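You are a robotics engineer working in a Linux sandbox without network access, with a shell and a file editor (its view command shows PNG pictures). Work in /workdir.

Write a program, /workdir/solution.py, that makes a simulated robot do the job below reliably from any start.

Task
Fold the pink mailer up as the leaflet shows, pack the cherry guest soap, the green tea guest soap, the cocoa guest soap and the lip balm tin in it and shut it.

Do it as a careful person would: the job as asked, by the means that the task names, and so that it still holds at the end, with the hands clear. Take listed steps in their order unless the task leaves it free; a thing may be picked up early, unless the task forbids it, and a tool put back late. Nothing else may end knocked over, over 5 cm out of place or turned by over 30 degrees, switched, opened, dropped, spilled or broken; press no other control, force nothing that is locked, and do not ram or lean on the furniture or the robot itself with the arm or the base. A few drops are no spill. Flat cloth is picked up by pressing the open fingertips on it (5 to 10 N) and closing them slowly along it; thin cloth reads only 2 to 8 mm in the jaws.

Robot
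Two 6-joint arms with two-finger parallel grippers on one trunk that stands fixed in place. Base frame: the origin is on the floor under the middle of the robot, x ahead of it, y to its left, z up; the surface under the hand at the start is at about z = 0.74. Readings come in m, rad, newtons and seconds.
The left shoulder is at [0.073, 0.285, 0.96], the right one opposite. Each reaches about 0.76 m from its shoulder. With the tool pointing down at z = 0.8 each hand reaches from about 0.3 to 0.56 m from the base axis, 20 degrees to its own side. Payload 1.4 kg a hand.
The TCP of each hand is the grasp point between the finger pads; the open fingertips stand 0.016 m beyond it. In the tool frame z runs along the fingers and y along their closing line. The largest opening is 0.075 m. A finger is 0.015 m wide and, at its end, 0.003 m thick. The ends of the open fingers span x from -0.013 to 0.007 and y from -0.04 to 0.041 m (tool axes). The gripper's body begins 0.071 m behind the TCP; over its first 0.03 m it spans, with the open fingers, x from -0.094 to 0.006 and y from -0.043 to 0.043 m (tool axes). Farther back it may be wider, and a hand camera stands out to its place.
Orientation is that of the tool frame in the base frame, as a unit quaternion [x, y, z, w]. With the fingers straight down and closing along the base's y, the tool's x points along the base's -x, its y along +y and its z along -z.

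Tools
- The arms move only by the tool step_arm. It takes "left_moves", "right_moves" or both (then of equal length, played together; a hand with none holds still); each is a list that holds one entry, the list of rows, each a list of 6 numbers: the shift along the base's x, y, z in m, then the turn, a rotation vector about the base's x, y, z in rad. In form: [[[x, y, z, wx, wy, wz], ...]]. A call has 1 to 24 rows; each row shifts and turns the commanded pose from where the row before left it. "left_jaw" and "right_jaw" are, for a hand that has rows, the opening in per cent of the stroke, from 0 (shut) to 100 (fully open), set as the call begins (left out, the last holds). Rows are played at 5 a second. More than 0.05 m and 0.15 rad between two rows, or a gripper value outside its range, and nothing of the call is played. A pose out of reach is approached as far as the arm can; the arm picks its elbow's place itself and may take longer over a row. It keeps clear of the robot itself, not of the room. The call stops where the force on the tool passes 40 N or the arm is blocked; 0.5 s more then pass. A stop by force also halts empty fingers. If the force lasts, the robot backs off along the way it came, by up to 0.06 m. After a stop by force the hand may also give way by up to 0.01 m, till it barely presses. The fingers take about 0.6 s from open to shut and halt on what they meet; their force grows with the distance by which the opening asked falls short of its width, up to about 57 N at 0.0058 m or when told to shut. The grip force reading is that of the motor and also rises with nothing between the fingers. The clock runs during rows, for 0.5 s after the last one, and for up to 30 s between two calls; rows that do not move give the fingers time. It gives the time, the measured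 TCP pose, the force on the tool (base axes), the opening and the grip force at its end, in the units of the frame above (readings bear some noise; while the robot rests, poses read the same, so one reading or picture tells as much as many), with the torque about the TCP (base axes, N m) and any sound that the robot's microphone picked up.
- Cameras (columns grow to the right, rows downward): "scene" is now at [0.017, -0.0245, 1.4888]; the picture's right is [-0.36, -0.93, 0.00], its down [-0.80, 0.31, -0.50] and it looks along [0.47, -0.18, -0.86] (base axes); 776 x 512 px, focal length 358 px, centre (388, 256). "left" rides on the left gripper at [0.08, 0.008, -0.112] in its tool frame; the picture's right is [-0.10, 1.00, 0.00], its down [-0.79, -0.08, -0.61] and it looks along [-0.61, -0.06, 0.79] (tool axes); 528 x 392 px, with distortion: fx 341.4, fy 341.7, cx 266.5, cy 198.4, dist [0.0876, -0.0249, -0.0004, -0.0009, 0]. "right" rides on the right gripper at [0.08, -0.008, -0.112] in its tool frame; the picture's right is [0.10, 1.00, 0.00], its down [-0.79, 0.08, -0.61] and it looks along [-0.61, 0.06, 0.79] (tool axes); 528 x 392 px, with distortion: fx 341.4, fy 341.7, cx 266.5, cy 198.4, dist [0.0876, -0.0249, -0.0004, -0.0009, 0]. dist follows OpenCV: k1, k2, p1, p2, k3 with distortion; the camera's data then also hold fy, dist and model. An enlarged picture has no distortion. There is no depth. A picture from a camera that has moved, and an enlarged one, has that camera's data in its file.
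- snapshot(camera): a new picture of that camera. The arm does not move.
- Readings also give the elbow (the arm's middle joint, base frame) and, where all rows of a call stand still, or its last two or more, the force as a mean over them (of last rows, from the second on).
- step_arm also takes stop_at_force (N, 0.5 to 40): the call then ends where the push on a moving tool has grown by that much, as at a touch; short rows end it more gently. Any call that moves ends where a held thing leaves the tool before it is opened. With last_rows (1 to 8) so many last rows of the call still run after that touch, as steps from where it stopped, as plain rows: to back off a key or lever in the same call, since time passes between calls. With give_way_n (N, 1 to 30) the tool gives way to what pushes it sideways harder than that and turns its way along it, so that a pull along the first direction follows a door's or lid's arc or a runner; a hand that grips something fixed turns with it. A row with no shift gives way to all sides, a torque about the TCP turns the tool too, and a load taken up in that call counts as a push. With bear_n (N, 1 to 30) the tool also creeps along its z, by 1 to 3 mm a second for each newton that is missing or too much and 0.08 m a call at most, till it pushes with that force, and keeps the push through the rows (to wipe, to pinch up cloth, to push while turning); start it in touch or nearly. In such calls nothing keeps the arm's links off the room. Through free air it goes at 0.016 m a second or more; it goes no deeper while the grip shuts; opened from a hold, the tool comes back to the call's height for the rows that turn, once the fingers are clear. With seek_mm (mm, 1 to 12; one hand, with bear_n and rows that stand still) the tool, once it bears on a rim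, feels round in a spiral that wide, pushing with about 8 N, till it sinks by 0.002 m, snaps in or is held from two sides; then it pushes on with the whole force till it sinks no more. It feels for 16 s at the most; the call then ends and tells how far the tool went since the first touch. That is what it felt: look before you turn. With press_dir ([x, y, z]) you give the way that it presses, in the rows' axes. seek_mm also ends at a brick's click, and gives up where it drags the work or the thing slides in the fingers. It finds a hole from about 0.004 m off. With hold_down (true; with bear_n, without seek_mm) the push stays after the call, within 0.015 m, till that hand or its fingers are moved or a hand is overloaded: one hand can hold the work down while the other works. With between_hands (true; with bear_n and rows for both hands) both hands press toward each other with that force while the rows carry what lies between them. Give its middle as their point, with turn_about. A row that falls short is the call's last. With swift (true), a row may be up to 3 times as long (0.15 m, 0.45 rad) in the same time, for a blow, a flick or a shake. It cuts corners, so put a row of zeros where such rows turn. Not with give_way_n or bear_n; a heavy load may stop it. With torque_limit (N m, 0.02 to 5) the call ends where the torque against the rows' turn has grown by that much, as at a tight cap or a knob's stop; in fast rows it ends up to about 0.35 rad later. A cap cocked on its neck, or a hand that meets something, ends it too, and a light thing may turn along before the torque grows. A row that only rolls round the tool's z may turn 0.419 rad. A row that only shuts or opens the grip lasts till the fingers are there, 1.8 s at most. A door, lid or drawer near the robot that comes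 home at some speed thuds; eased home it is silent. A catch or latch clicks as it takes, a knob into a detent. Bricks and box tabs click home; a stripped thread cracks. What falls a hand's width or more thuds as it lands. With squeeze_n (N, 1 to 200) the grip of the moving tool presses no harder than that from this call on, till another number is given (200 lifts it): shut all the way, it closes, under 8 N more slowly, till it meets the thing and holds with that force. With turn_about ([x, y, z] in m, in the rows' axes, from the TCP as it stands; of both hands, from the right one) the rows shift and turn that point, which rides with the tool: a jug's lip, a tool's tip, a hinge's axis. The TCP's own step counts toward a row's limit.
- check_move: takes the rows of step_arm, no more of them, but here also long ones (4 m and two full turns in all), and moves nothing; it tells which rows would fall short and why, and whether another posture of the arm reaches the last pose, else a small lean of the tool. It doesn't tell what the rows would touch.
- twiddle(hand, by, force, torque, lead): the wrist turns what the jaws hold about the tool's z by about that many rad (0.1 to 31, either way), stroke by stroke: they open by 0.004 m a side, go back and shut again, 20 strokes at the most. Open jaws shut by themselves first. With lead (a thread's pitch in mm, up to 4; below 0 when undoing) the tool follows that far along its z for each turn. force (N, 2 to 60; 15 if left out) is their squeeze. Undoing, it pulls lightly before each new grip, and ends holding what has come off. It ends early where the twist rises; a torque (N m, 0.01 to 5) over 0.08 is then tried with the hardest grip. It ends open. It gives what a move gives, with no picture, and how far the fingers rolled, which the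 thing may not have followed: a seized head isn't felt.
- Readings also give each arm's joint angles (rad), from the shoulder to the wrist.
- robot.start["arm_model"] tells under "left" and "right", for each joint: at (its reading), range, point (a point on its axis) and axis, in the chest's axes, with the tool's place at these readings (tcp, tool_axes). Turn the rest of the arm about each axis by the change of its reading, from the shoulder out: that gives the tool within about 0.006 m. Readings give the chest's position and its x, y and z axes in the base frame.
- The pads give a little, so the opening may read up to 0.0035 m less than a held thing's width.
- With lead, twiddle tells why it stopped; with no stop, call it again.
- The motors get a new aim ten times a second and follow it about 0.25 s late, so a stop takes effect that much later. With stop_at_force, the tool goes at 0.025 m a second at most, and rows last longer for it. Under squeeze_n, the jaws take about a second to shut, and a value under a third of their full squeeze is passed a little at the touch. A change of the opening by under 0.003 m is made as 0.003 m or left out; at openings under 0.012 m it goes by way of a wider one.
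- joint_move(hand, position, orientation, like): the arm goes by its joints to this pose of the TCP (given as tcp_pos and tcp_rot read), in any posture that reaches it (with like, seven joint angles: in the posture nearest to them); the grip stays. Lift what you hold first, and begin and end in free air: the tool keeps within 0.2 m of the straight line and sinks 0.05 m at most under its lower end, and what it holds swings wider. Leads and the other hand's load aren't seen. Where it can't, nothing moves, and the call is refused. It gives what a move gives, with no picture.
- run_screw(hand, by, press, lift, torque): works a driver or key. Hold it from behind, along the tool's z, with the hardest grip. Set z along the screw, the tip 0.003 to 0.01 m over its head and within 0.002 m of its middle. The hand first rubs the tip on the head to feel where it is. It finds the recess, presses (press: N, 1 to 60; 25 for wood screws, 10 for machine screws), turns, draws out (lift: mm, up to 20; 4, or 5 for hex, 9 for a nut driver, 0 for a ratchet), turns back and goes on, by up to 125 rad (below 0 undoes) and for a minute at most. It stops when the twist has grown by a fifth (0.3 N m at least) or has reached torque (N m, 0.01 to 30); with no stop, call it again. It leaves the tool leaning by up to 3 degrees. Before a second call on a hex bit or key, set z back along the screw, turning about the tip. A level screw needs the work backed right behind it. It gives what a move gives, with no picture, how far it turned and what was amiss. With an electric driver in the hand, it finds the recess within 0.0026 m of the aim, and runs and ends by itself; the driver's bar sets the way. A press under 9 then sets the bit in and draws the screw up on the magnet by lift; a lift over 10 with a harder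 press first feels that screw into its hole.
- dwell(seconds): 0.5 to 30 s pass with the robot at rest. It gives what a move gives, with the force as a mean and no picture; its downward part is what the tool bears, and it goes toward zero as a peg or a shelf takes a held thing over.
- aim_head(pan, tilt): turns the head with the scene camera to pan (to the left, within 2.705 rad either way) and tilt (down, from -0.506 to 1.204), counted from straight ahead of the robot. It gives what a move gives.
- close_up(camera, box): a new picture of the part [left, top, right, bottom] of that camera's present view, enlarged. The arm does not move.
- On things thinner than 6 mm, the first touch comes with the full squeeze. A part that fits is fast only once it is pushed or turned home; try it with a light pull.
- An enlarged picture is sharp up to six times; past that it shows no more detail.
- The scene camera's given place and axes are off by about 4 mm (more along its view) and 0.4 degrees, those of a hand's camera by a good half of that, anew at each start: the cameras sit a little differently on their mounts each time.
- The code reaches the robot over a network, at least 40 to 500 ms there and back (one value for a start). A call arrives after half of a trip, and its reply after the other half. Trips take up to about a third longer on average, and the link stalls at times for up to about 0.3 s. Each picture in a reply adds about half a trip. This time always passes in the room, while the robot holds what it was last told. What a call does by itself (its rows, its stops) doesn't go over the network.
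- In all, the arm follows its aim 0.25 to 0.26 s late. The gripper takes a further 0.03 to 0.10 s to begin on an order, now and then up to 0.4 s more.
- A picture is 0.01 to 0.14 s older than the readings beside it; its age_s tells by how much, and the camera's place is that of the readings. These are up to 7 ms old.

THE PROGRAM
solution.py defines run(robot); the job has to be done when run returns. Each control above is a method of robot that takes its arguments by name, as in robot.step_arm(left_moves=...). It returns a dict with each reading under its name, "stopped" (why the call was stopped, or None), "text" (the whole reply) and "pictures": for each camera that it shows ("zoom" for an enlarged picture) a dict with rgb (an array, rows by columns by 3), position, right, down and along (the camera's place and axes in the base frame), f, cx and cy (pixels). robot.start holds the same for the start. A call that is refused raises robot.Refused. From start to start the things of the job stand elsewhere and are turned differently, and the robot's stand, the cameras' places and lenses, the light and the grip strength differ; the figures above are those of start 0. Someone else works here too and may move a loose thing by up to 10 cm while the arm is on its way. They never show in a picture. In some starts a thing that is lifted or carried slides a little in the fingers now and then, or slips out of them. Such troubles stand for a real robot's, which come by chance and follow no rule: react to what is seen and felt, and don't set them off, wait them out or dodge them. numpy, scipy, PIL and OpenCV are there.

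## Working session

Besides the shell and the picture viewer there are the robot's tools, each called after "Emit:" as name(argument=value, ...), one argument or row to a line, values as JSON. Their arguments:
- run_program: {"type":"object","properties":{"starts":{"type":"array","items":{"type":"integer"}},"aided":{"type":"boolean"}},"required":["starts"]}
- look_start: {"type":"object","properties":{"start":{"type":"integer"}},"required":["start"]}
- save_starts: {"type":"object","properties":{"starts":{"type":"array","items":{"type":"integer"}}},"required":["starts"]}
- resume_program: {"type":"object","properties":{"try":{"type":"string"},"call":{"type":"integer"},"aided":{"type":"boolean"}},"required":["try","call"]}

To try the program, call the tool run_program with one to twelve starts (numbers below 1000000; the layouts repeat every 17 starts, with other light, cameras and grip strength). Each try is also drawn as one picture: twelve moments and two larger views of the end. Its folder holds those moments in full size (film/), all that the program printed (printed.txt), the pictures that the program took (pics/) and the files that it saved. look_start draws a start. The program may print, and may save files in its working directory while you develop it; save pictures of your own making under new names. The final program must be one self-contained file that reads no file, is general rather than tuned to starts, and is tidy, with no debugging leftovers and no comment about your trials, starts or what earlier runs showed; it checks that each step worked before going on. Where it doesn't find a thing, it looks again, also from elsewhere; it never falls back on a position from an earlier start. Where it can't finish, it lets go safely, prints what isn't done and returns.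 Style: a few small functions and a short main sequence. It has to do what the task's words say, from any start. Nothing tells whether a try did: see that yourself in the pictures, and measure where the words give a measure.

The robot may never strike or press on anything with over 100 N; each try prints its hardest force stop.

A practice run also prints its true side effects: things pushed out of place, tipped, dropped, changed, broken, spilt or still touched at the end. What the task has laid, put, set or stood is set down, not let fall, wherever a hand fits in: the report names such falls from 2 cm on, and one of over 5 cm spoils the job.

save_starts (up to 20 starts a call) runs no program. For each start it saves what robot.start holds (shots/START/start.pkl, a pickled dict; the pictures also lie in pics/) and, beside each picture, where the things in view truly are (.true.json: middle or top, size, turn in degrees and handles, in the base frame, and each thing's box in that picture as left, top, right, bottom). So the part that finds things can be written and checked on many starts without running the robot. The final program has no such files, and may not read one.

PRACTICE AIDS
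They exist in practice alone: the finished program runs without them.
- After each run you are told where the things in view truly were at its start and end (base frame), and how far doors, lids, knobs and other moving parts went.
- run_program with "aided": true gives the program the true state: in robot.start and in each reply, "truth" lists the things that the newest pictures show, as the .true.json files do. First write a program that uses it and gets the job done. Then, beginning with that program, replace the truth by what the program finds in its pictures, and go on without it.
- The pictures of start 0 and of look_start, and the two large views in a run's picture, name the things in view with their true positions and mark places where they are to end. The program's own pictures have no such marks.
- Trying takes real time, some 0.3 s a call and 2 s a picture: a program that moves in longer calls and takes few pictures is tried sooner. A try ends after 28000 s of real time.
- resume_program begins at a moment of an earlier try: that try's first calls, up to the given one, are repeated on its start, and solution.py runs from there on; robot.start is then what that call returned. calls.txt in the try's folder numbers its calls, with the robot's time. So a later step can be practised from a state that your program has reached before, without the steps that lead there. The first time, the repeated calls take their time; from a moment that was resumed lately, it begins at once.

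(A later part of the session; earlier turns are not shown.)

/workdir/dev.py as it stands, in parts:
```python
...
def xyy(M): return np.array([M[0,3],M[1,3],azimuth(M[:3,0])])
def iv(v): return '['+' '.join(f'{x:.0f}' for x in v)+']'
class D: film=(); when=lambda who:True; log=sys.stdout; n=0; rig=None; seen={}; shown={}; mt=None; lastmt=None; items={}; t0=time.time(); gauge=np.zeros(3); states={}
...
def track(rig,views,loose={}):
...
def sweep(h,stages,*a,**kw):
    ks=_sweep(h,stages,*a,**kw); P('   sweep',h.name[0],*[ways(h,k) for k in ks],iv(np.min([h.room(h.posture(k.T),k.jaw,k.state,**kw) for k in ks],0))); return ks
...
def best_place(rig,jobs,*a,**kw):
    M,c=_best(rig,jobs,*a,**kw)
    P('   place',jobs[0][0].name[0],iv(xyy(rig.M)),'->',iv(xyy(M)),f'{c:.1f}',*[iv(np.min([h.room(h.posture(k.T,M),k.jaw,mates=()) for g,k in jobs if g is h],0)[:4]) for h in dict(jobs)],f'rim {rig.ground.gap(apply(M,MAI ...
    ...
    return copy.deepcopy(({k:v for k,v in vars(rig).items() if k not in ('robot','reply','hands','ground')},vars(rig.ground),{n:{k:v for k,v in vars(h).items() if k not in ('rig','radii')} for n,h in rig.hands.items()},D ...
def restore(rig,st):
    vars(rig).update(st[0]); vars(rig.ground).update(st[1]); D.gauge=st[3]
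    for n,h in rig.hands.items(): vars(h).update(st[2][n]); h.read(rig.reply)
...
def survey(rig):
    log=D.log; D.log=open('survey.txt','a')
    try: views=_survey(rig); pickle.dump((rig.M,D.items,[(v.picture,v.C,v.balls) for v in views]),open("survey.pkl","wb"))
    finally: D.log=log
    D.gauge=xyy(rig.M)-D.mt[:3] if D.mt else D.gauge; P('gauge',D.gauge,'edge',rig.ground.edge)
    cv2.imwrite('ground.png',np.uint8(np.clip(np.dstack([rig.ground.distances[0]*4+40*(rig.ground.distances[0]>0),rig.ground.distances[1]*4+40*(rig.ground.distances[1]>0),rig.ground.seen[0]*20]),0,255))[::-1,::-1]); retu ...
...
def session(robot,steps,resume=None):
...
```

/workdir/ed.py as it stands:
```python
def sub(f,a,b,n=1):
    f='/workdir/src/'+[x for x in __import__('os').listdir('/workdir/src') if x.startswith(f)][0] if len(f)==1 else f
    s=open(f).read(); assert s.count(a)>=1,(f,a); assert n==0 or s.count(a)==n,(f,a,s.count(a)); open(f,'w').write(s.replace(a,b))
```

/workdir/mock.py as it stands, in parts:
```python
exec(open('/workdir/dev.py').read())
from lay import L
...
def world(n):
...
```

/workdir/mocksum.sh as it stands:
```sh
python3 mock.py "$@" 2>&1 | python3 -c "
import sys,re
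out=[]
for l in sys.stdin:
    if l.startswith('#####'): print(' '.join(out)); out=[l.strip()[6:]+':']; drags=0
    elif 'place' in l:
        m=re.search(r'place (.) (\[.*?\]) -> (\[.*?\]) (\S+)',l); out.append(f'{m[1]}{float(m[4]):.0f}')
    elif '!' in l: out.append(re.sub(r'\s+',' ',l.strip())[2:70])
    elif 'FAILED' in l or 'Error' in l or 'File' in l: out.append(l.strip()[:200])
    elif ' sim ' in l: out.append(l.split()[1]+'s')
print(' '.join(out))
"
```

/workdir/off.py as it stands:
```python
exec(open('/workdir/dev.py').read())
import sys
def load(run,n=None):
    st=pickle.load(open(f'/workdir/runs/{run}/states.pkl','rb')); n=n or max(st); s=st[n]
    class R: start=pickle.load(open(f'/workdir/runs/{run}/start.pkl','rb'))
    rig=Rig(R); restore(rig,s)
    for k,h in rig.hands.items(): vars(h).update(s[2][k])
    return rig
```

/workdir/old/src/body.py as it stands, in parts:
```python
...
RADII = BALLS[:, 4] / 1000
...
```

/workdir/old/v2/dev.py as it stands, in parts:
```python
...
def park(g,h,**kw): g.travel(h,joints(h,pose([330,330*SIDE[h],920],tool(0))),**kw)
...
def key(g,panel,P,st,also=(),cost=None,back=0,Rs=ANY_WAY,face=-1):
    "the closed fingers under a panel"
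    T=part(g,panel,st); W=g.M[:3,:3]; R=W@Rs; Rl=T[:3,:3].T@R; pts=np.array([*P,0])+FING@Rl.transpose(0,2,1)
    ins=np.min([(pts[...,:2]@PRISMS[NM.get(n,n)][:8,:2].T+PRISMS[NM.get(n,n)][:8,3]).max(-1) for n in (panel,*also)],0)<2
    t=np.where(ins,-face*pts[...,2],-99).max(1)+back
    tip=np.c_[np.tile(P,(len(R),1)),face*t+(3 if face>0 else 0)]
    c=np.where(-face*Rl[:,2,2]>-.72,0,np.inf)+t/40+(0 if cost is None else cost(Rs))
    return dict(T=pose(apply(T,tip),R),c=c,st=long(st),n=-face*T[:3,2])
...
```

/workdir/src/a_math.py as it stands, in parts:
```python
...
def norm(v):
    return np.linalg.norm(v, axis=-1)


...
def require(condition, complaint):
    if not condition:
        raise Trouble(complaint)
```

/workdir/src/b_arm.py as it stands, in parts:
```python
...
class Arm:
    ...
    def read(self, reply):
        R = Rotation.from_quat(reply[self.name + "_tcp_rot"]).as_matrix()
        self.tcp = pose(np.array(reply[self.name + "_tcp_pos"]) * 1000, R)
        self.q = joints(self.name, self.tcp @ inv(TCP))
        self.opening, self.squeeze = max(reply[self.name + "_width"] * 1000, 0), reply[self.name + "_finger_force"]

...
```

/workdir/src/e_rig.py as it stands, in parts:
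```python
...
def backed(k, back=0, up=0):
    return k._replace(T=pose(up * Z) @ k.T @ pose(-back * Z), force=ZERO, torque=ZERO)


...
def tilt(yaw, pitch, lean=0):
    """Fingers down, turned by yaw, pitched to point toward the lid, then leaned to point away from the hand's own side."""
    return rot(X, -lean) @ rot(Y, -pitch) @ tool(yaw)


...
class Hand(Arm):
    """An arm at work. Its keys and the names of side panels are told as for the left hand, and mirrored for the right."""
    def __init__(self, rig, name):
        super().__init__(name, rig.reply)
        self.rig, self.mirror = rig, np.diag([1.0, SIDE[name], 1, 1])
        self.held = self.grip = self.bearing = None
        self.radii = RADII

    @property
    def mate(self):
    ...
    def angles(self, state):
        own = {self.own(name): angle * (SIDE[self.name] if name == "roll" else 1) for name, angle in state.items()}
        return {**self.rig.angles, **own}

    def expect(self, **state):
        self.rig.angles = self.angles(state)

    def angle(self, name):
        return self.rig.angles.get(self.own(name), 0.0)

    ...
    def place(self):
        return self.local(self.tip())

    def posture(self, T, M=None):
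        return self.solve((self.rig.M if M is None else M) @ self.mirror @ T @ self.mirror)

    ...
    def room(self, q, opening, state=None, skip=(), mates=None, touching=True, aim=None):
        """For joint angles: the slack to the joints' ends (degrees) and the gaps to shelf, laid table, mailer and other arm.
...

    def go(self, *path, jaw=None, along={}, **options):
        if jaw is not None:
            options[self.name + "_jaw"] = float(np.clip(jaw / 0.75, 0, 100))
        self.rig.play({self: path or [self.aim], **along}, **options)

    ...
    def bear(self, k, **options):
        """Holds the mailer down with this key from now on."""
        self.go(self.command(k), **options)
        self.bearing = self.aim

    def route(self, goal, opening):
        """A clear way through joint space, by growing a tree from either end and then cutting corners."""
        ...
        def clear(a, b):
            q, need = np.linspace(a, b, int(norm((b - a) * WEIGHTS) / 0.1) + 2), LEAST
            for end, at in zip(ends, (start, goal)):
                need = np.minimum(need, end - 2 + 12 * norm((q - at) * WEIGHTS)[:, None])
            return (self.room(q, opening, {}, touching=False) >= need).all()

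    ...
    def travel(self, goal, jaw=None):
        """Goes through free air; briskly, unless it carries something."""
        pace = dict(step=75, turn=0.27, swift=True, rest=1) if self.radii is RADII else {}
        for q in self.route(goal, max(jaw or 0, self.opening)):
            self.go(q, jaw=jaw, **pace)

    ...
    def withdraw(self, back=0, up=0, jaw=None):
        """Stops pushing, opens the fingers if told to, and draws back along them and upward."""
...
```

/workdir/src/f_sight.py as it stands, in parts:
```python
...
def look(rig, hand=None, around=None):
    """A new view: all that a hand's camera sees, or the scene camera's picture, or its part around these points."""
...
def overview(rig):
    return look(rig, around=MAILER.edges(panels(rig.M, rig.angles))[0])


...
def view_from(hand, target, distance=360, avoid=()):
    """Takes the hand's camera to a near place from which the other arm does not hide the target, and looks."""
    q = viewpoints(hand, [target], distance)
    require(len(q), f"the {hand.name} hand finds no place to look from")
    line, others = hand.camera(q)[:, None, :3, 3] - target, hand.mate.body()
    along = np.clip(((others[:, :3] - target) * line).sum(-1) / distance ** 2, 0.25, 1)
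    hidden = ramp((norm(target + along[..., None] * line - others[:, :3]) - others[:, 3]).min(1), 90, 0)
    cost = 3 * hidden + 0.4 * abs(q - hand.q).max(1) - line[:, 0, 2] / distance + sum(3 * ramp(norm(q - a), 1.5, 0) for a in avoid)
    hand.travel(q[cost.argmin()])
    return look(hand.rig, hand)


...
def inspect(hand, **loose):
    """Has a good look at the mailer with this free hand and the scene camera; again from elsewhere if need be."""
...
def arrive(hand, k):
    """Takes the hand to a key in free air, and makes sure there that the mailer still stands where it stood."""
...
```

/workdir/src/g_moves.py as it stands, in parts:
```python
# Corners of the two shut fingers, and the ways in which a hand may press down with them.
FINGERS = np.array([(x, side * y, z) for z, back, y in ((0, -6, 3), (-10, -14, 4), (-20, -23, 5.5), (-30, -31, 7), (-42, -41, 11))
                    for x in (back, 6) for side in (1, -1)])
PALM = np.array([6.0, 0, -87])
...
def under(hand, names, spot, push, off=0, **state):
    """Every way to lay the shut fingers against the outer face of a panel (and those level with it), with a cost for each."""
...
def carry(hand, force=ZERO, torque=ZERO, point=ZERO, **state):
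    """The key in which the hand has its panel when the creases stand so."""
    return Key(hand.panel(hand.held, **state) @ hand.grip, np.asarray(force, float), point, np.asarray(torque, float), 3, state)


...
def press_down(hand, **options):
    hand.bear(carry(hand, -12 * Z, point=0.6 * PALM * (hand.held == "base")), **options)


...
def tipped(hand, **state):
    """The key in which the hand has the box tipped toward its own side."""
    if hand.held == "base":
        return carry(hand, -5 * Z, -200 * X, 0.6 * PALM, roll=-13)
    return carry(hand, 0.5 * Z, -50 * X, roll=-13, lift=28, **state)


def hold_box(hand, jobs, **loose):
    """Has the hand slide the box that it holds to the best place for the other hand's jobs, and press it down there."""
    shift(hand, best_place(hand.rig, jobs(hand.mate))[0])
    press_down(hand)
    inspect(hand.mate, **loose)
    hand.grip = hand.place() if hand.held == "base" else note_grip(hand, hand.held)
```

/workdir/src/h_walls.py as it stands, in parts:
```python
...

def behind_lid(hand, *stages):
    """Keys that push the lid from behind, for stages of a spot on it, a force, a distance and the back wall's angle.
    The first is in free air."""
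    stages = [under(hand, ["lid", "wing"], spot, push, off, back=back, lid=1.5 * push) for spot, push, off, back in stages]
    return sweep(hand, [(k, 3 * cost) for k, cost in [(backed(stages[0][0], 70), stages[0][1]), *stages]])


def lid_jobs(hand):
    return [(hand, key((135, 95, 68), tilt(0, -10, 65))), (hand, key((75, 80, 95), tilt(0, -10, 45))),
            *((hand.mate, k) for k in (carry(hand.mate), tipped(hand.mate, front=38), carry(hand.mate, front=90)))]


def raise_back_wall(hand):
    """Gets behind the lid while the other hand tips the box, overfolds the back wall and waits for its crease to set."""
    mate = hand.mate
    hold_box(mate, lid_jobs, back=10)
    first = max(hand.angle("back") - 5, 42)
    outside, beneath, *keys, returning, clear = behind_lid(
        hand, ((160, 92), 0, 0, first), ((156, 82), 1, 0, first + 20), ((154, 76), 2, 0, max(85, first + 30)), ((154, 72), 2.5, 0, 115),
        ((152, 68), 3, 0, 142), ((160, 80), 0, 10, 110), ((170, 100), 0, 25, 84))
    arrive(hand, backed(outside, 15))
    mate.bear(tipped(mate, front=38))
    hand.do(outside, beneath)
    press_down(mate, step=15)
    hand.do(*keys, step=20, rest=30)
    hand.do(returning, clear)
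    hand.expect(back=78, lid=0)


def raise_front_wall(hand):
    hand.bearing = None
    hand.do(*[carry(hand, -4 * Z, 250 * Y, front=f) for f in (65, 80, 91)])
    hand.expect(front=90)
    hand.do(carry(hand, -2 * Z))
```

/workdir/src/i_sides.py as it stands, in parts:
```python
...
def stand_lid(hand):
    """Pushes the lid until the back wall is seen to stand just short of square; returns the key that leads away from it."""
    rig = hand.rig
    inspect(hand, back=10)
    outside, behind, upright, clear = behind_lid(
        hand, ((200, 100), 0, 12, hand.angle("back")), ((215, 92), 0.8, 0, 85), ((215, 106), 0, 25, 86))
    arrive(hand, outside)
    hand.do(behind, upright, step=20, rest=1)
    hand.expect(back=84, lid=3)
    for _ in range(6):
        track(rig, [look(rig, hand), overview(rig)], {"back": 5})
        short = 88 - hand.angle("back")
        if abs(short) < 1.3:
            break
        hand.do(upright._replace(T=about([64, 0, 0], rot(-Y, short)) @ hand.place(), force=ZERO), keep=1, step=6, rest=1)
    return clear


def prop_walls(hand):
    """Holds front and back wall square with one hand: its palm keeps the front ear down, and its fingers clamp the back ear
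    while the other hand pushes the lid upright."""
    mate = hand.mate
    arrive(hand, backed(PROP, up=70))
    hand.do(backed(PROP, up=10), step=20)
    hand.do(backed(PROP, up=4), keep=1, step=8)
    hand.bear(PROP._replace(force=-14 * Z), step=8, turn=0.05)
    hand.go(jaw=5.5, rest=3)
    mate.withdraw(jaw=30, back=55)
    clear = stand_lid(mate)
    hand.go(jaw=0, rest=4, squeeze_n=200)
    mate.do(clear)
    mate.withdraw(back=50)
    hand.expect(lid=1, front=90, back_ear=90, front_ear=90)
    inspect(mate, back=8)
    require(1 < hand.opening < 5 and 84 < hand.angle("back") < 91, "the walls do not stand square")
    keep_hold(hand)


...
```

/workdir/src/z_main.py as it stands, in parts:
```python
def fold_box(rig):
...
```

View /workdir/pics/m.png

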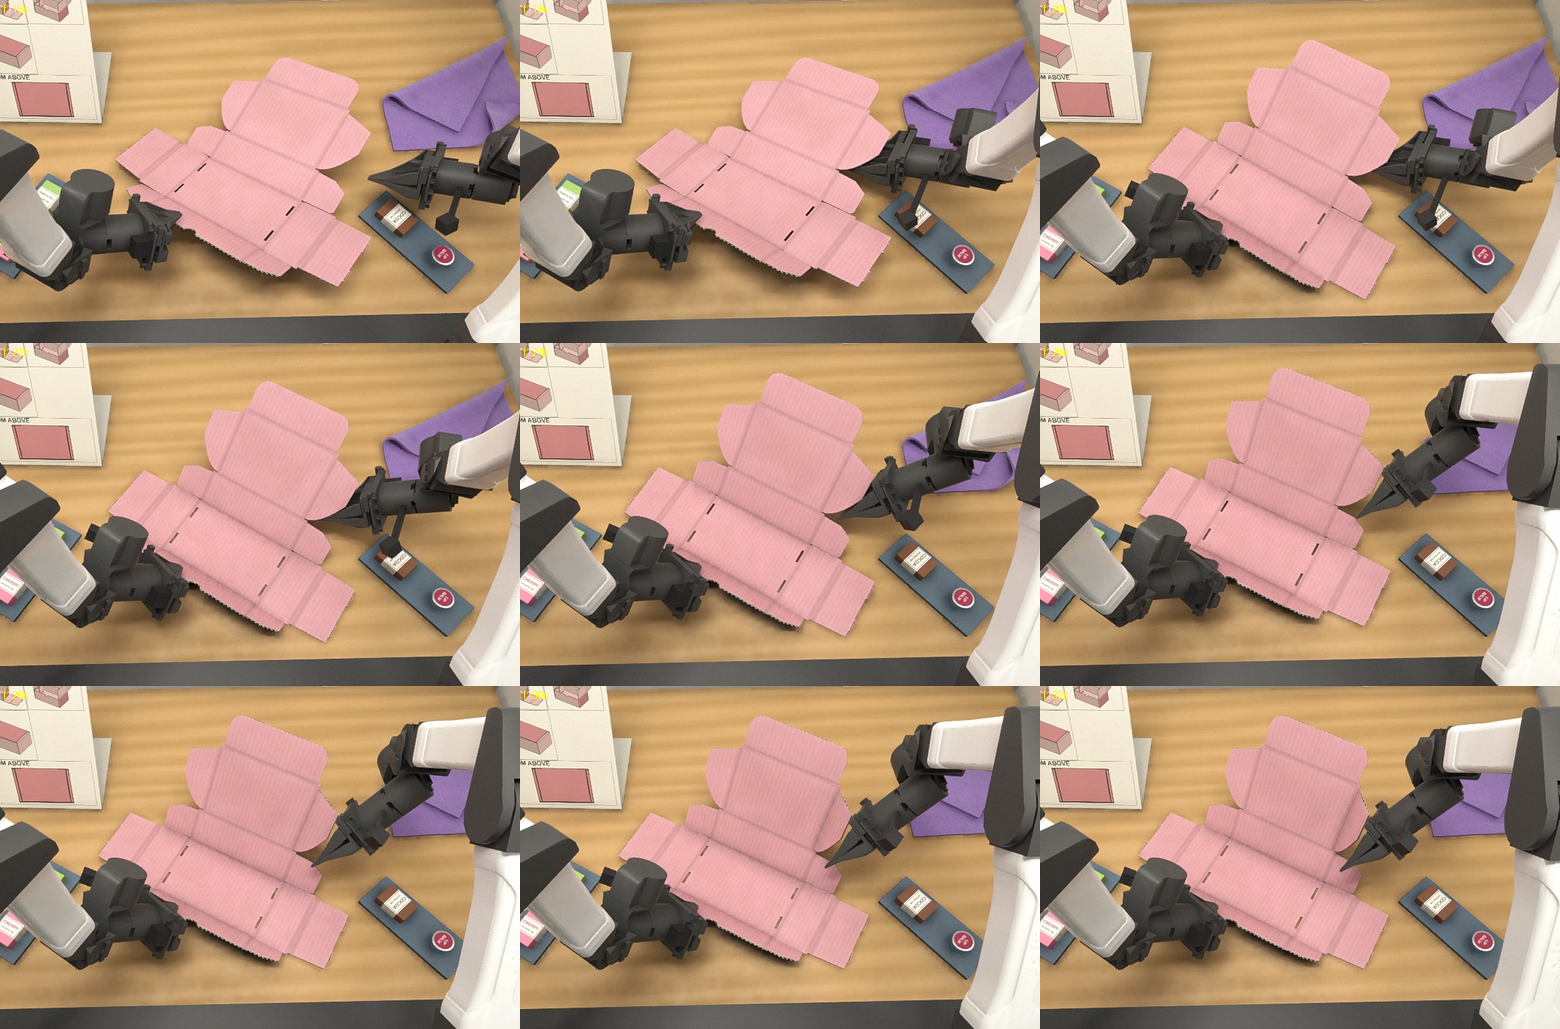

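```bash
cd /workdir
python3 - <<'E'
from ed import sub
sub('g','''FINGERS = np.array([(x, side * y, z) for z, back, y in ((0, -6, 3), (-10, -14, 4), (-20, -23, 5.5), (-30, -31, 7), (-42, -41, 11))
                    for x in (back, 6) for side in (1, -1)])''','''FINGERS = np.array([(x, side * y, z) for z, back, y in ((0, -6, 3), (-10, -14, 4), (-20, -23, 5.5), (-30, -31, 7), (-42, -41, 11),
                                                        (-55, -52, 15), (-70, -75, 20)) for x in (back, 6) for side in (1, -1)])''')
s=open('src/h_walls.py').read()
a=s.index('def behind_lid'); b=s.index('def raise_front_wall')
s=s[:a]+'''def behind_lid(hand, *stages):
    """Keys that push the lid from behind, for stages of a spot on it, a force, a distance and a state. The first is in free air."""
    stages = [under(hand, ["lid", "wing"], spot, push, off, lid=1.5 * push, **state) for spot, push, off, state in stages]
    return sweep(hand, [(k, 3 * cost) for k, cost in [(backed(stages[0][0], 70), stages[0][1]), *stages]], 30)


def lid_jobs(hand):
    return [(hand, key(p, tilt(0, *way))) for p, way in (((170, 90, 65), (-8, 75)), ((112, 76, 90), (-15, 65)), ((60, 66, 90), (-18, 45)))] + \\
           [(hand.mate, k) for k in (carry(hand.mate), tipped(hand.mate, front=38), carry(hand.mate, front=90))]


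def raise_back_wall(hand):
    """Gets behind the lid while the other hand tips the box, overfolds the back wall and waits for its crease to set."""
    rig, mate = hand.rig, hand.mate
    hold_box(mate, lid_jobs, back=15)
    first = hand.angle("back")
    outside, beneath, lifting, *keys, returning, clear = behind_lid(
        hand, ((176, 90), 0, 12, dict(roll=14, lift=8, swing=9)),
        *((spot, push, off, dict(back=max(back, first + 18))) for spot, push, off, back in (
            ((172, 84), 0.5, 0, 42), ((165, 76), 1, 0, 62), ((158, 70), 1.5, 0, 80), ((154, 66), 2, 0, 100), ((154, 64), 2.5, 0, 120),
            ((152, 62), 3, 0, 142), ((160, 80), 0, 10, 110), ((170, 100), 0, 25, 84))))
    arrive(hand, backed(outside, 15))
    mate.bear(tipped(mate, front=38))
    hand.do(outside, beneath)
    press_down(mate, step=15)
    hand.expect(back=max(first + 12, 32))
    track(rig, [look(rig, hand), overview(rig)], {"back": 10})
    hand.do(lifting, keep=0.6, step=20)
    hand.do(*keys, step=20, rest=30)
    hand.do(returning, clear)
    hand.expect(back=70, lid=0)
    inspect(hand, back=30)
    require(hand.angle("back") > 55, "the back wall does not stay up")


'''+s[b:]
open('src/h_walls.py','w').write(s)
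sub('i','''        hand, ((200, 100), 0, 12, hand.angle("back")), ((215, 92), 0.8, 0, 85), ((215, 106), 0, 25, 86))''','''        hand, ((200, 100), 0, 12, {}), ((215, 92), 0.8, 0, dict(back=85)), ((215, 106), 0, 25, dict(back=86)))''')
E
cat > t.py <<'E'
exec(open('/workdir/off.py').read())
for run,n in (('137_start1',72),('137_start2',107),('137_start10',74),('137_start0',89)):
    rig=load(run,n); mate=next(h for h in rig.hands.values() if h.held); hand=mate.mate
    for B in (14,29):
        rig=load(run,n); mate=next(h for h in rig.hands.values() if h.held); hand=mate.mate
        rig.angles['back']=B
        rig.M=best_place(rig,lid_jobs(hand))[0]; mate.q=mate.aim=mate.posture(carry(mate).T)
        ks=behind_lid(hand, ((176, 90), 0, 12, dict(roll=14, lift=8, swing=9)),
        *((spot, push, off, dict(back=max(back, B + 18))) for spot, push, off, back in (
            ((172, 84), 0.5, 0, 42), ((165, 76), 1, 0, 62), ((158, 70), 1.5, 0, 80), ((154, 66), 2, 0, 100), ((154, 64), 2.5, 0, 120),
            ((152, 62), 3, 0, 142), ((160, 80), 0, 10, 110), ((170, 100), 0, 25, 84))))
        print(*[iv(k.T[:3,3])+f"{hand.room(hand.posture(k.T),0,k.state)[3]:.0f}" for k in ks])
E
python3 t.py
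```

```text
   place l [467 52 23] -> [467 52 29] 0.8 [14 230 19 99] [31 88 40 99] rim 33
   sweep l 70>-100 60>-100 70>-100 60>-120 50>-120 40>-120 30>-120 30>-140 30>-120 30>-100 [8 210 2 3 99]
[197 150 56]43 [187 88 22]7 [163 84 54]3 [118 76 88]7 [87 70 93]12 [54 66 91]19 [23 64 82]26 [-5 62 57]32 [47 80 98]31 [108 100 103]24
   place l [467 52 23] -> [467 52 29] 0.8 [14 230 19 99] [31 88 40 99] rim 58
   sweep l 70>-100 70>-100 70>-100 60>-120 50>-120 40>-120 30>-120 30>-140 30>-120 30>-100 [8 210 21 3 99]
[199 142 87]49 [188 78 62]13 [156 84 64]3 [118 76 88]7 [87 70 93]12 [54 66 91]19 [23 64 82]26 [-5 62 57]32 [47 80 98]31 [108 100 103]24
   place r [388 -50 -33] -> [388 -50 -39] 0.8 [18 130 21 99] [17 58 40 99] rim 45
   sweep r 70>-80 80>-100 80>-100 80>-100 70>-120 50>-120 40>-140 30>-160 30>-140 30>-120 [14 91 3 4 98]
[174 150 58]23 [185 83 42]8 [157 84 60]6 [121 76 86]4 [86 70 93]17 [54 66 91]20 [22 64 81]31 [-5 62 56]33 [46 80 97]35 [107 100 104]31
   place r [388 -50 -33] -> [388 -50 -39] 0.8 [18 130 21 99] [17 58 40 99] rim 51
   sweep r 80>-80 70>-80 80>-100 80>-100 70>-120 50>-120 40>-140 30>-160 30>-140 30>-120 [14 68 15 4 98]
[173 144 81]21 [190 79 57]9 [150 84 70]5 [121 76 86]4 [86 70 93]17 [54 66 91]20 [22 64 81]31 [-5 62 56]33 [46 80 97]35 [107 100 104]31
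   place r [469 -97 -23] -> [469 -82 -29] 0.7 [14 235 44 99] [32 86 40 99] rim 37
   sweep r 70>-80 80>-80 80>-80 80>-100 80>-100 60>-100 40>-100 30>-120 40>-120 40>-120 [10 209 14 3 97]
[174 149 59]21 [185 83 41]9 [168 84 48]6 [117 76 88]3 [87 70 93]6 [55 66 92]9 [23 64 82]17 [-5 62 57]26 [45 80 97]26 [106 100 104]23
   place r [469 -97 -23] -> [469 -82 -29] 0.7 [14 235 44 99] [32 86 40 99] rim 37
   sweep r 60>-100 60>-100 60>-100 60>-120 60>-120 50>-120 40>-120 30>-140 40>-120 40>-120 [12 244 13 4 97]
[198 137 98]41 [187 78 63]10 [161 84 60]4 [119 76 87]4 [85 70 93]9 [53 66 91]16 [21 64 81]21 [-5 62 57]28 [45 80 97]26 [106 100 104]23
   place r [434 -170 -10] -> [419 -155 -28] 0.8 [16 185 44 99] [32 59 41 99] rim 25
   sweep r 50>-100 70>-100 80>-100 80>-100 60>-120 60>-120 40>-140 40>-140 40>-120 40>-100 [9 163 19 4 99]
[198 145 50]29 [186 85 32]6 [157 84 60]6 [121 76 86]4 [87 70 93]14 [54 66 91]21 [22 64 81]31 [-4 62 57]32 [47 80 97]32 [107 100 104]26
   place r [434 -170 -10] -> [419 -155 -28] 0.8 [16 185 44 99] [32 59 41 99] rim 25
   sweep r 60>-100 60>-100 60>-100 70>-100 60>-120 60>-120 40>-140 30>-160 30>-140 40>-120 [16 214 13 4 97]
[199 138 95]42 [187 78 63]10 [161 84 60]4 [128 76 82]4 [85 70 93]10 [51 66 91]14 [20 64 80]25 [-5 62 56]30 [44 80 96]29 [105 100 104]22
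```

```bash
cd /workdir && python3 - <<'E'
from ed import sub
sub('g','roll=-13, lift=28, **state)','roll=-18, lift=45, **state)')
sub('h','dict(roll=14, lift=8, swing=9)','dict(roll=18, lift=24, swing=9)')
sub('h','[(k, 3 * cost) for k, cost in','[(k, 10 * cost ** 2) for k, cost in')
sub('h','(((170, 90, 65), (-8, 75))','(((165, 90, 75), (-8, 78))')
sub('/workdir/t.py','dict(roll=14, lift=8, swing=9)','dict(roll=18, lift=24, swing=9)')
E
python3 t.py; bash mocksum.sh $(seq 0 16)
```

```text
   place l [467 52 23] -> [482 22 29] 0.8 [14 244 35 99] [29 111 40 99] rim 45
   sweep l 80>-80 80>-80 80>-100 80>-100 80>-100 60>-100 40>-100 40>-120 50>-120 60>-120 [12 214 19 4 99]
[175 146 85]39 [187 78 73]10 [157 84 60]6 [121 76 86]4 [87 70 93]6 [55 66 92]9 [23 64 82]17 [-4 62 58]21 [44 80 97]26 [105 100 104]33
   place l [467 52 23] -> [482 22 29] 0.8 [14 244 35 99] [29 111 40 99] rim 45
   sweep l 80>-80 80>-100 80>-100 80>-100 80>-100 60>-100 40>-100 40>-120 50>-120 60>-120 [12 215 28 4 99]
[174 138 111]21 [185 68 104]11 [150 84 70]5 [121 76 86]4 [87 70 93]6 [55 66 92]9 [23 64 82]17 [-4 62 58]21 [44 80 97]26 [105 100 104]33
   place r [388 -50 -33] -> [388 -50 -39] 0.8 [16 130 26 99] [17 62 40 99] rim 45
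   sweep r 80>-80 80>-80 80>-100 80>-100 80>-100 70>-100 50>-100 50>-120 50>-120 50>-120 [12 70 6 4 98]
[175 146 85]41 [187 78 73]10 [157 84 60]6 [121 76 86]4 [87 70 93]6 [54 66 92]10 [24 64 83]17 [-5 62 57]22 [46 80 97]28 [105 100 104]31
   place r [388 -50 -33] -> [388 -50 -39] 0.8 [16 130 26 99] [17 62 40 99] rim 51
   sweep r 80>-80 80>-100 80>-100 80>-100 80>-100 70>-100 50>-100 50>-120 50>-120 50>-120 [15 70 16 4 98]
[174 138 111]27 [185 69 102]17 [150 84 70]5 [121 76 86]4 [87 70 93]6 [54 66 92]10 [24 64 83]17 [-5 62 57]22 [46 80 97]28 [105 100 104]31
   place r [469 -97 -23] -> [469 -67 -35] 0.8 [15 219 44 99] [30 118 42 99] rim 38
   sweep r 80>-80 80>-80 80>-100 70>-120 60>-120 50>-120 40>-140 50>-140 50>-140 70>-120 [13 168 19 6 99]
[175 146 85]39 [187 78 73]10 [157 84 60]6 [117 76 88]11 [86 70 93]15 [54 66 91]20 [22 64 81]29 [-4 62 58]21 [44 80 96]33 [104 100 104]34
   place r [469 -97 -23] -> [469 -67 -35] 0.8 [15 219 44 99] [30 118 42 99] rim 38
   sweep r 70>-100 70>-100 70>-120 70>-120 60>-120 50>-120 40>-120 40>-140 40>-140 60>-120 [12 236 14 5 98]
[197 134 126]49 [187 71 96]14 [143 84 76]5 [118 76 88]10 [87 70 93]13 [54 66 91]18 [22 64 82]23 [-4 62 57]24 [44 80 97]32 [105 100 104]33
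   place r [434 -170 -10] -> [404 -155 -28] 1.0 [13 172 49 99] [31 63 41 99] rim 25
   sweep r 80>-80 70>-100 80>-100 80>-100 60>-120 60>-120 60>-120 50>-140 40>-140 40>-120 [11 148 17 4 99]
[175 146 85]40 [188 81 63]12 [157 84 60]6 [121 76 86]4 [87 70 93]14 [54 66 91]21 [23 64 82]25 [-4 62 58]31 [45 80 97]34 [105 100 104]12
   place r [434 -170 -10] -> [404 -155 -28] 1.0 [13 172 49 99] [31 63 41 99] rim 25
   sweep r 60>-100 70>-100 70>-100 70>-100 50>-120 50>-120 40>-140 30>-160 30>-140 40>-120 [15 199 18 1 97]
[199 131 129]44 [185 69 102]12 [149 84 70]1 [125 76 84]4 [87 70 93]10 [53 66 91]16 [20 64 80]25 [-5 62 56]30 [44 80 96]29 [105 100 104]22

0: l2 r20 l1 r22 r2 r5 tight left hold_box/shift [24 115 59 99 -3] tight left hold_box/press_down [45 115 60 99 -0] l2 r1 295s
1: l2 r0 l1 l3 tight left fold_box/prop_walls [43 129 21 99 10] r2 l0 266s
2: l2 r4 l2 r7 l1 r19 r1 r5 tight right fold_box/prop_walls [34 95 21 99 10] l2 r0 304s
3: l2 r23 l2 r19 l2 r22 l1 r22 r2 tight left fold_box/raise_front_wall [28 61 40 99 -3] tight left fold_box/raise_front_wall [31 133 60 99 -1] r3 tight left hold_box/shift [38 107 60 99 -8] tight left hold_box/press_down [56 107 60 99 -8] l2 r1 323s
4: l2 r8 l0 r11 r1 r6 tight right fold_box/prop_walls [35 119 21 99 10] l2 r1 296s
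5: l2 r8 l2 r12 l2 r24 l0 r42 r1 r3 tight left hold_box/shift [31 112 59 99 -50] tight left hold_box/press_down [57 112 60 99 -50] tight right view_from/travel [10 89 213 99 -37] tight right fold_box/prop_walls [15 65 21 99 10] FAILED the left hand finds no clear way <module> fold_box g prop_walls stand_lid arrive travel route require 182s
6: l2 r26 l2 r24 l2 r24 l0 r24 r3 r6 l2 r1 327s
7: l2 r2 l2 r9 l1 r15 r1 r4 tight left hold_box/shift [33 129 60 99 -47] tight left hold_box/press_down [66 129 60 99 -47] tight right view_from/travel [17 166 131 99 -21] tight right fold_box/prop_walls [28 92 21 99 10] l2 r0 299s
8: l2 r3 l2 r3 l2 r3 l1 r3 l0 r7 r1 r3 tight left hold_box/shift [34 115 59 99 -25] tight left hold_box/press_down [65 115 60 99 -25] l2 r1 334s
9: l2 r2 l2 r2 l2 r2 l0 r3 r1 r3 tight left hold_box/shift [31 127 59 99 -18] tight left hold_box/press_down [64 127 60 99 -18] l2 r0 323s
10: l0 r9 tight left fold_box/break_back_crease [29 193 141 99 6] tight right fold_box/break_back_crease [16 277 29 99 6] tight right break_back_crease/withdraw [13 276 29 99 -2] tight right park/travel [17 273 137 99 7] r1 r3 tight left hold_box/shift [31 140 59 99 -24] tight left hold_box/press_down [53 140 60 99 -16] tight right view_from/travel [15 205 171 99 8] l2 r0 272s
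11: l0 r2 r1 r3 tight right fold_box/prop_walls [38 120 21 99 10] l2 r0 271s
12: l2 r3 l2 r5 l1 r8 r1 r3 tight left hold_box/shift [27 155 60 99 -2] tight left hold_box/press_down [64 161 60 99 -2] tight right fold_box/prop_walls [41 125 21 99 10] tight left prop_walls/withdraw [5 274 -13 99 99] l2 r0 303s
13: l2 r13 l2 r9 l0 r14 r1 r3 tight left hold_box/shift [32 105 59 99 -26] tight left hold_box/press_down [50 105 60 99 -1] l2 r1 311s
14: l1 r2 l1 r2 l0 r2 r1 r3 tight left hold_box/shift [37 142 60 99 -9] tight left hold_box/press_down [63 142 60 99 -9] tight right fold_box/prop_walls [29 104 21 99 10] l2 r0 305s
15: l2 r2 l2 r2 l0 l3 tight right hold_box/shift [29 147 60 99 -40] tight right hold_box/press_down [56 147 60 99 -40] tight left fold_box/prop_walls [51 130 21 99 10] r2 l0 283s
16: l1 r4 l0 r5 r2 r3 tight left hold_box/shift [35 124 59 99 -2] tight left hold_box/press_down [64 124 60 99 -2] l2 r0 292s
```

```bash
cd /workdir && python3 - <<'E'
from ed import sub
sub('e','''        self.radii = RADII

''','''        self.radii, self.idle = RADII, False

''')
sub('e','''    def go(self, *path, jaw=None, along={}, **options):
''','''    def claim(self, path):
        """Sends the other hand aside if it stands idle in the way."""
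        self.idle = False
        if self.mate.idle and self.room(np.array([self.aim, *path]), self.opening)[:, 4].min() < LEAST[4]:
            self.mate.park()

    def go(self, *path, jaw=None, along={}, **options):
        self.claim(path)
''')
sub('e','''        for q in self.route(goal, max(jaw or 0, self.opening)):''','''        self.claim([goal])
        for q in self.route(goal, max(jaw or 0, self.opening)):''')
sub('f','''    hand.travel(q[cost.argmin()])
''','''    hand.travel(q[cost.argmin()])
    hand.idle = True
''')
sub('i','''    mate.withdraw(back=50)
''','')
sub('/workdir/dev.py',"def restore(rig,st):","def restore(rig,st):\n    st[0].setdefault('goods',{})")
E
bash mocksum.sh $(seq 0 16) | sed 's/tight [a-z]* fold_box.prop_walls \[[0-9 ]* 10\]//'
```

```text
0: l2 r20 l1 r22 r2 r5 l2 r1 297s
1: l2 r0 l1 l3  r2 l0 266s
2: l2 r4 l2 r7 l1 r19 r1 r5  l2 r0 302s
3: l2 r23 l2 r19 l2 r22 l1 r22 r2 r3 l2 r1 325s
4: l2 r8 l0 r11 r1 r6  l2 r1 293s
5: l2 r8 l2 r12 l2 r24 l0 r42 r1 r3  FAILED the left hand finds no clear way <module> fold_box g prop_walls stand_lid arrive travel route require 183s
6: l2 r26 l2 r24 l2 r24 l0 r24 r3 r6 l2 r1 327s
7: l2 r2 l2 r9 l1 r15 r1 r4  l2 r0 303s
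8: l2 r3 l2 r3 l2 r3 l1 r3 l0 r7 r1 r3 l2 r1 340s
9: l2 r2 l2 r2 l2 r2 l0 r3 r1 r3 l2 r0 326s
10: l0 r9 tight left fold_box/break_back_crease [29 193 141 99 6] tight right fold_box/break_back_crease [16 277 29 99 6] tight right break_back_crease/withdraw [13 276 29 99 -2] tight right park/travel [17 273 137 99 7] r1 r3 l2 r0 276s
11: l0 r2 r1 r3  l2 r0 270s
12: l2 r3 l2 r5 l1 r8 r1 r3  l2 r0 304s
13: l2 r13 l2 r9 l0 r14 r1 r3 l2 r1 311s
14: l1 r2 l1 r2 l0 r2 r1 r3  l2 r0 309s
15: l2 r2 l2 r2 l0 l3  r2 l0 286s
16: l1 r4 l0 r5 r2 r3 l2 r0 297s
```

```bash
cd /workdir && python3 mock.py 5 2>&1 | tail -14 | cut -c1-200; cat > t.py <<'E'
import sys; sys.argv=['x']
src=open('/workdir/mock.py').read().split("if __name__")[0]; exec(src)
D.log=open('/dev/null','w')
_route=Hand.route
def route(s,goal,opening):
    try: return _route(s,goal,opening)
    except Trouble:
        print(np.degrees(s.aim),np.degrees(goal),s.room(np.array([s.aim,goal]),opening,{},touching=False),s.place()[:3,3],xyy(s.rig.M)); print(s.room(np.linspace(s.aim,goal,10),opening,{},touching=False)); raise
Hand.route=route
rig=world(5)
for h in rig.hands.values(): h.park()
try: fold_box(rig)
except Trouble as e: print(e)
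E
python3 t.py
```

```text
   choose l lay_out/drag 0.1 20>-40 [36 190 32 29 99]
   choose r lay_out/drag 0.1 20>-140 [54 128 32 29 99]
   place l [376 -130 -30] -> [376 -130 -30] 0.4 [32 30 21 99] [35 129 28 99] rim 55
   place r [376 -130 -30] -> [406 -130 12] 42.2 [1 7 21 99] [3 215 -5 99] rim 15
   choose r take_front_wall/pin_back_wall 0.1 30>-120 [47 222 29 26 53]
   place r [376 -130 -30] -> [392 -84 -42] 0.9 [15 119 49 99] [26 78 39 99] rim 45
   sweep r 70>-100 70>-120 60>-140 60>-140 60>-140 60>-140 50>-160 50>-160 50>-160 60>-140 [12 170 22 4 99]
   place r [392 -84 -42] -> [376 -160 -6] 3.3 [15 64 11 99] [16 112 22 99] rim 25
   sweep r 20>-80 20>-80 20>-80 20>-80 30>-80 30>-80 40>-80 40>-80 40>-80 40>-80 40>-80 40>-100 [31 55 32 10 56]
   sweep r 30>-100 30>-100 30>-100 30>-100 40>-80 40>-80 40>-80 40>-80 40>-80 40>-80 40>-80 40>-80 [22 124 29 10 42]
   ! tight right fold_box/prop_walls [15 65 21 99 10]
   sweep l 90>-80 90>-80 80>-100 70>-100 [11 243 12 3 99]
FAILED the left hand finds no clear way <module> fold_box g prop_walls stand_lid arrive travel route require
   sim 183 cpu 10.4
[ 57.5  31.3  66.7  65.9  12.  -64.2] [ 14.8  58.9  95.9 -64.8 -71.2  20. ] [[ 22.1 195.7 221.3 141.7  68.6]
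 [ 16.8 243.3  12.   19.3  99. ]] [-17.9 113.6 230.9] [ 376.5 -159.5   -6. ]
[[ 22.1 195.7 221.3 141.7  68.6]
 [ 36.7 210.6 186.8  96.7  59.7]
 [ 44.5 230.8 158.7  54.1  50.4]
 [ 47.8 249.8 140.6  15.4  70.2]
 [ 51.  256.7 129.2  -9.   99. ]
 [ 53.8 254.5  96.5  -7.   99. ]
 [ 44.6 252.1  63.   -8.4  99. ]
 [ 35.3 249.5  30.9  -8.8  99. ]
 [ 26.1 246.5  25.    2.7  99. ]
 [ 16.8 243.3  12.   19.3  99. ]]
the left hand finds no clear way
```

```bash
cd /workdir && python3 - <<'E'
from ed import sub
sub('h','''def behind_lid(hand, *stages):
    """Keys that push the lid from behind, for stages of a spot on it, a force, a distance and a state. The first is in free air."""''','''def behind_lid(hand, care, *stages):
    """Keys that push the lid from behind, for stages of a spot on it, a force, a distance and a state. The first is in free air.
    Care tells how much it matters that the fingers touch with their tips."""''')
sub('h','10 * cost ** 2','care * cost ** 2')
sub('h','hand, ((176, 90), 0, 12, dict','hand, 10, ((176, 90), 0, 12, dict')
sub('i','hand, ((200, 100), 0, 12, {})','hand, 2, ((200, 100), 0, 12, {})')
sub('e','''        def clear(a, b):
            q, need = np.linspace(a, b, int(norm((b - a) * WEIGHTS) / 0.1) + 2), LEAST
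''','''        def clear(a, b):
            q, need = np.linspace(a, b, int(norm((b - a) * WEIGHTS) / 0.1) + 2), LEAST * (1 if k < 400 else 0.5)
''')
sub('e','start, random = self.aim, self.rig.random','start, random, k = self.aim, self.rig.random, 0')
sub('e','for k in range(800):','for k in range(1000):')
sub('e','random.normal(0, 0.2 + k / 800, 6)','random.normal(0, 0.2 + k % 400 / 600, 6)')
E
cat > solution.py <<'E'
exec(open('/workdir/dev.py').read())
def steps(rig):
    survey(rig); fold_box(rig)
def run(robot): session(robot, steps)
E
bash mocksum.sh 0 1 2 5 10 12 | sed 's/tight [a-z]* fold_box.prop_walls \[[0-9 ]* 10\]//'; for n in 1 2 5 12; do python3 mock.py $n | grep -A1 -B0 'sweep' | grep sweep | sed -n 4p; done
```

```text
0: l2 r20 l1 r22 r2 r5 l2 r1 295s
1: l2 r0 l1 l3  r2 l0 266s
2: l2 r4 l2 r7 l1 r19 r1 r5  l2 r0 300s
5: l2 r8 l2 r12 l2 r24 l0 r42 r1 r3  tight left prop_walls/stand_lid [24 244 -7 99 99] l2 r0 325s
10: l0 r9 tight left fold_box/break_back_crease [29 193 141 99 6] tight right fold_box/break_back_crease [16 277 29 99 6] tight right break_back_crease/withdraw [13 276 29 99 -2] tight right park/travel [17 273 137 99 7] r1 r3 l2 r0 274s
12: l2 r3 l2 r5 l1 r8 r1 r3  l2 r0 304s
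   sweep r 60>-80 50>-80 30>-80 40>-80 [20 270 133 6 99]
   sweep l 20>-60 10>-40 20>-120 10>-80 [14 260 21 7 99]
   sweep l 80>-80 70>-80 60>-80 60>-80 [21 242 15 4 99]
   sweep l 40>-60 40>-60 40>-80 50>-80 [23 268 29 5 99]
```

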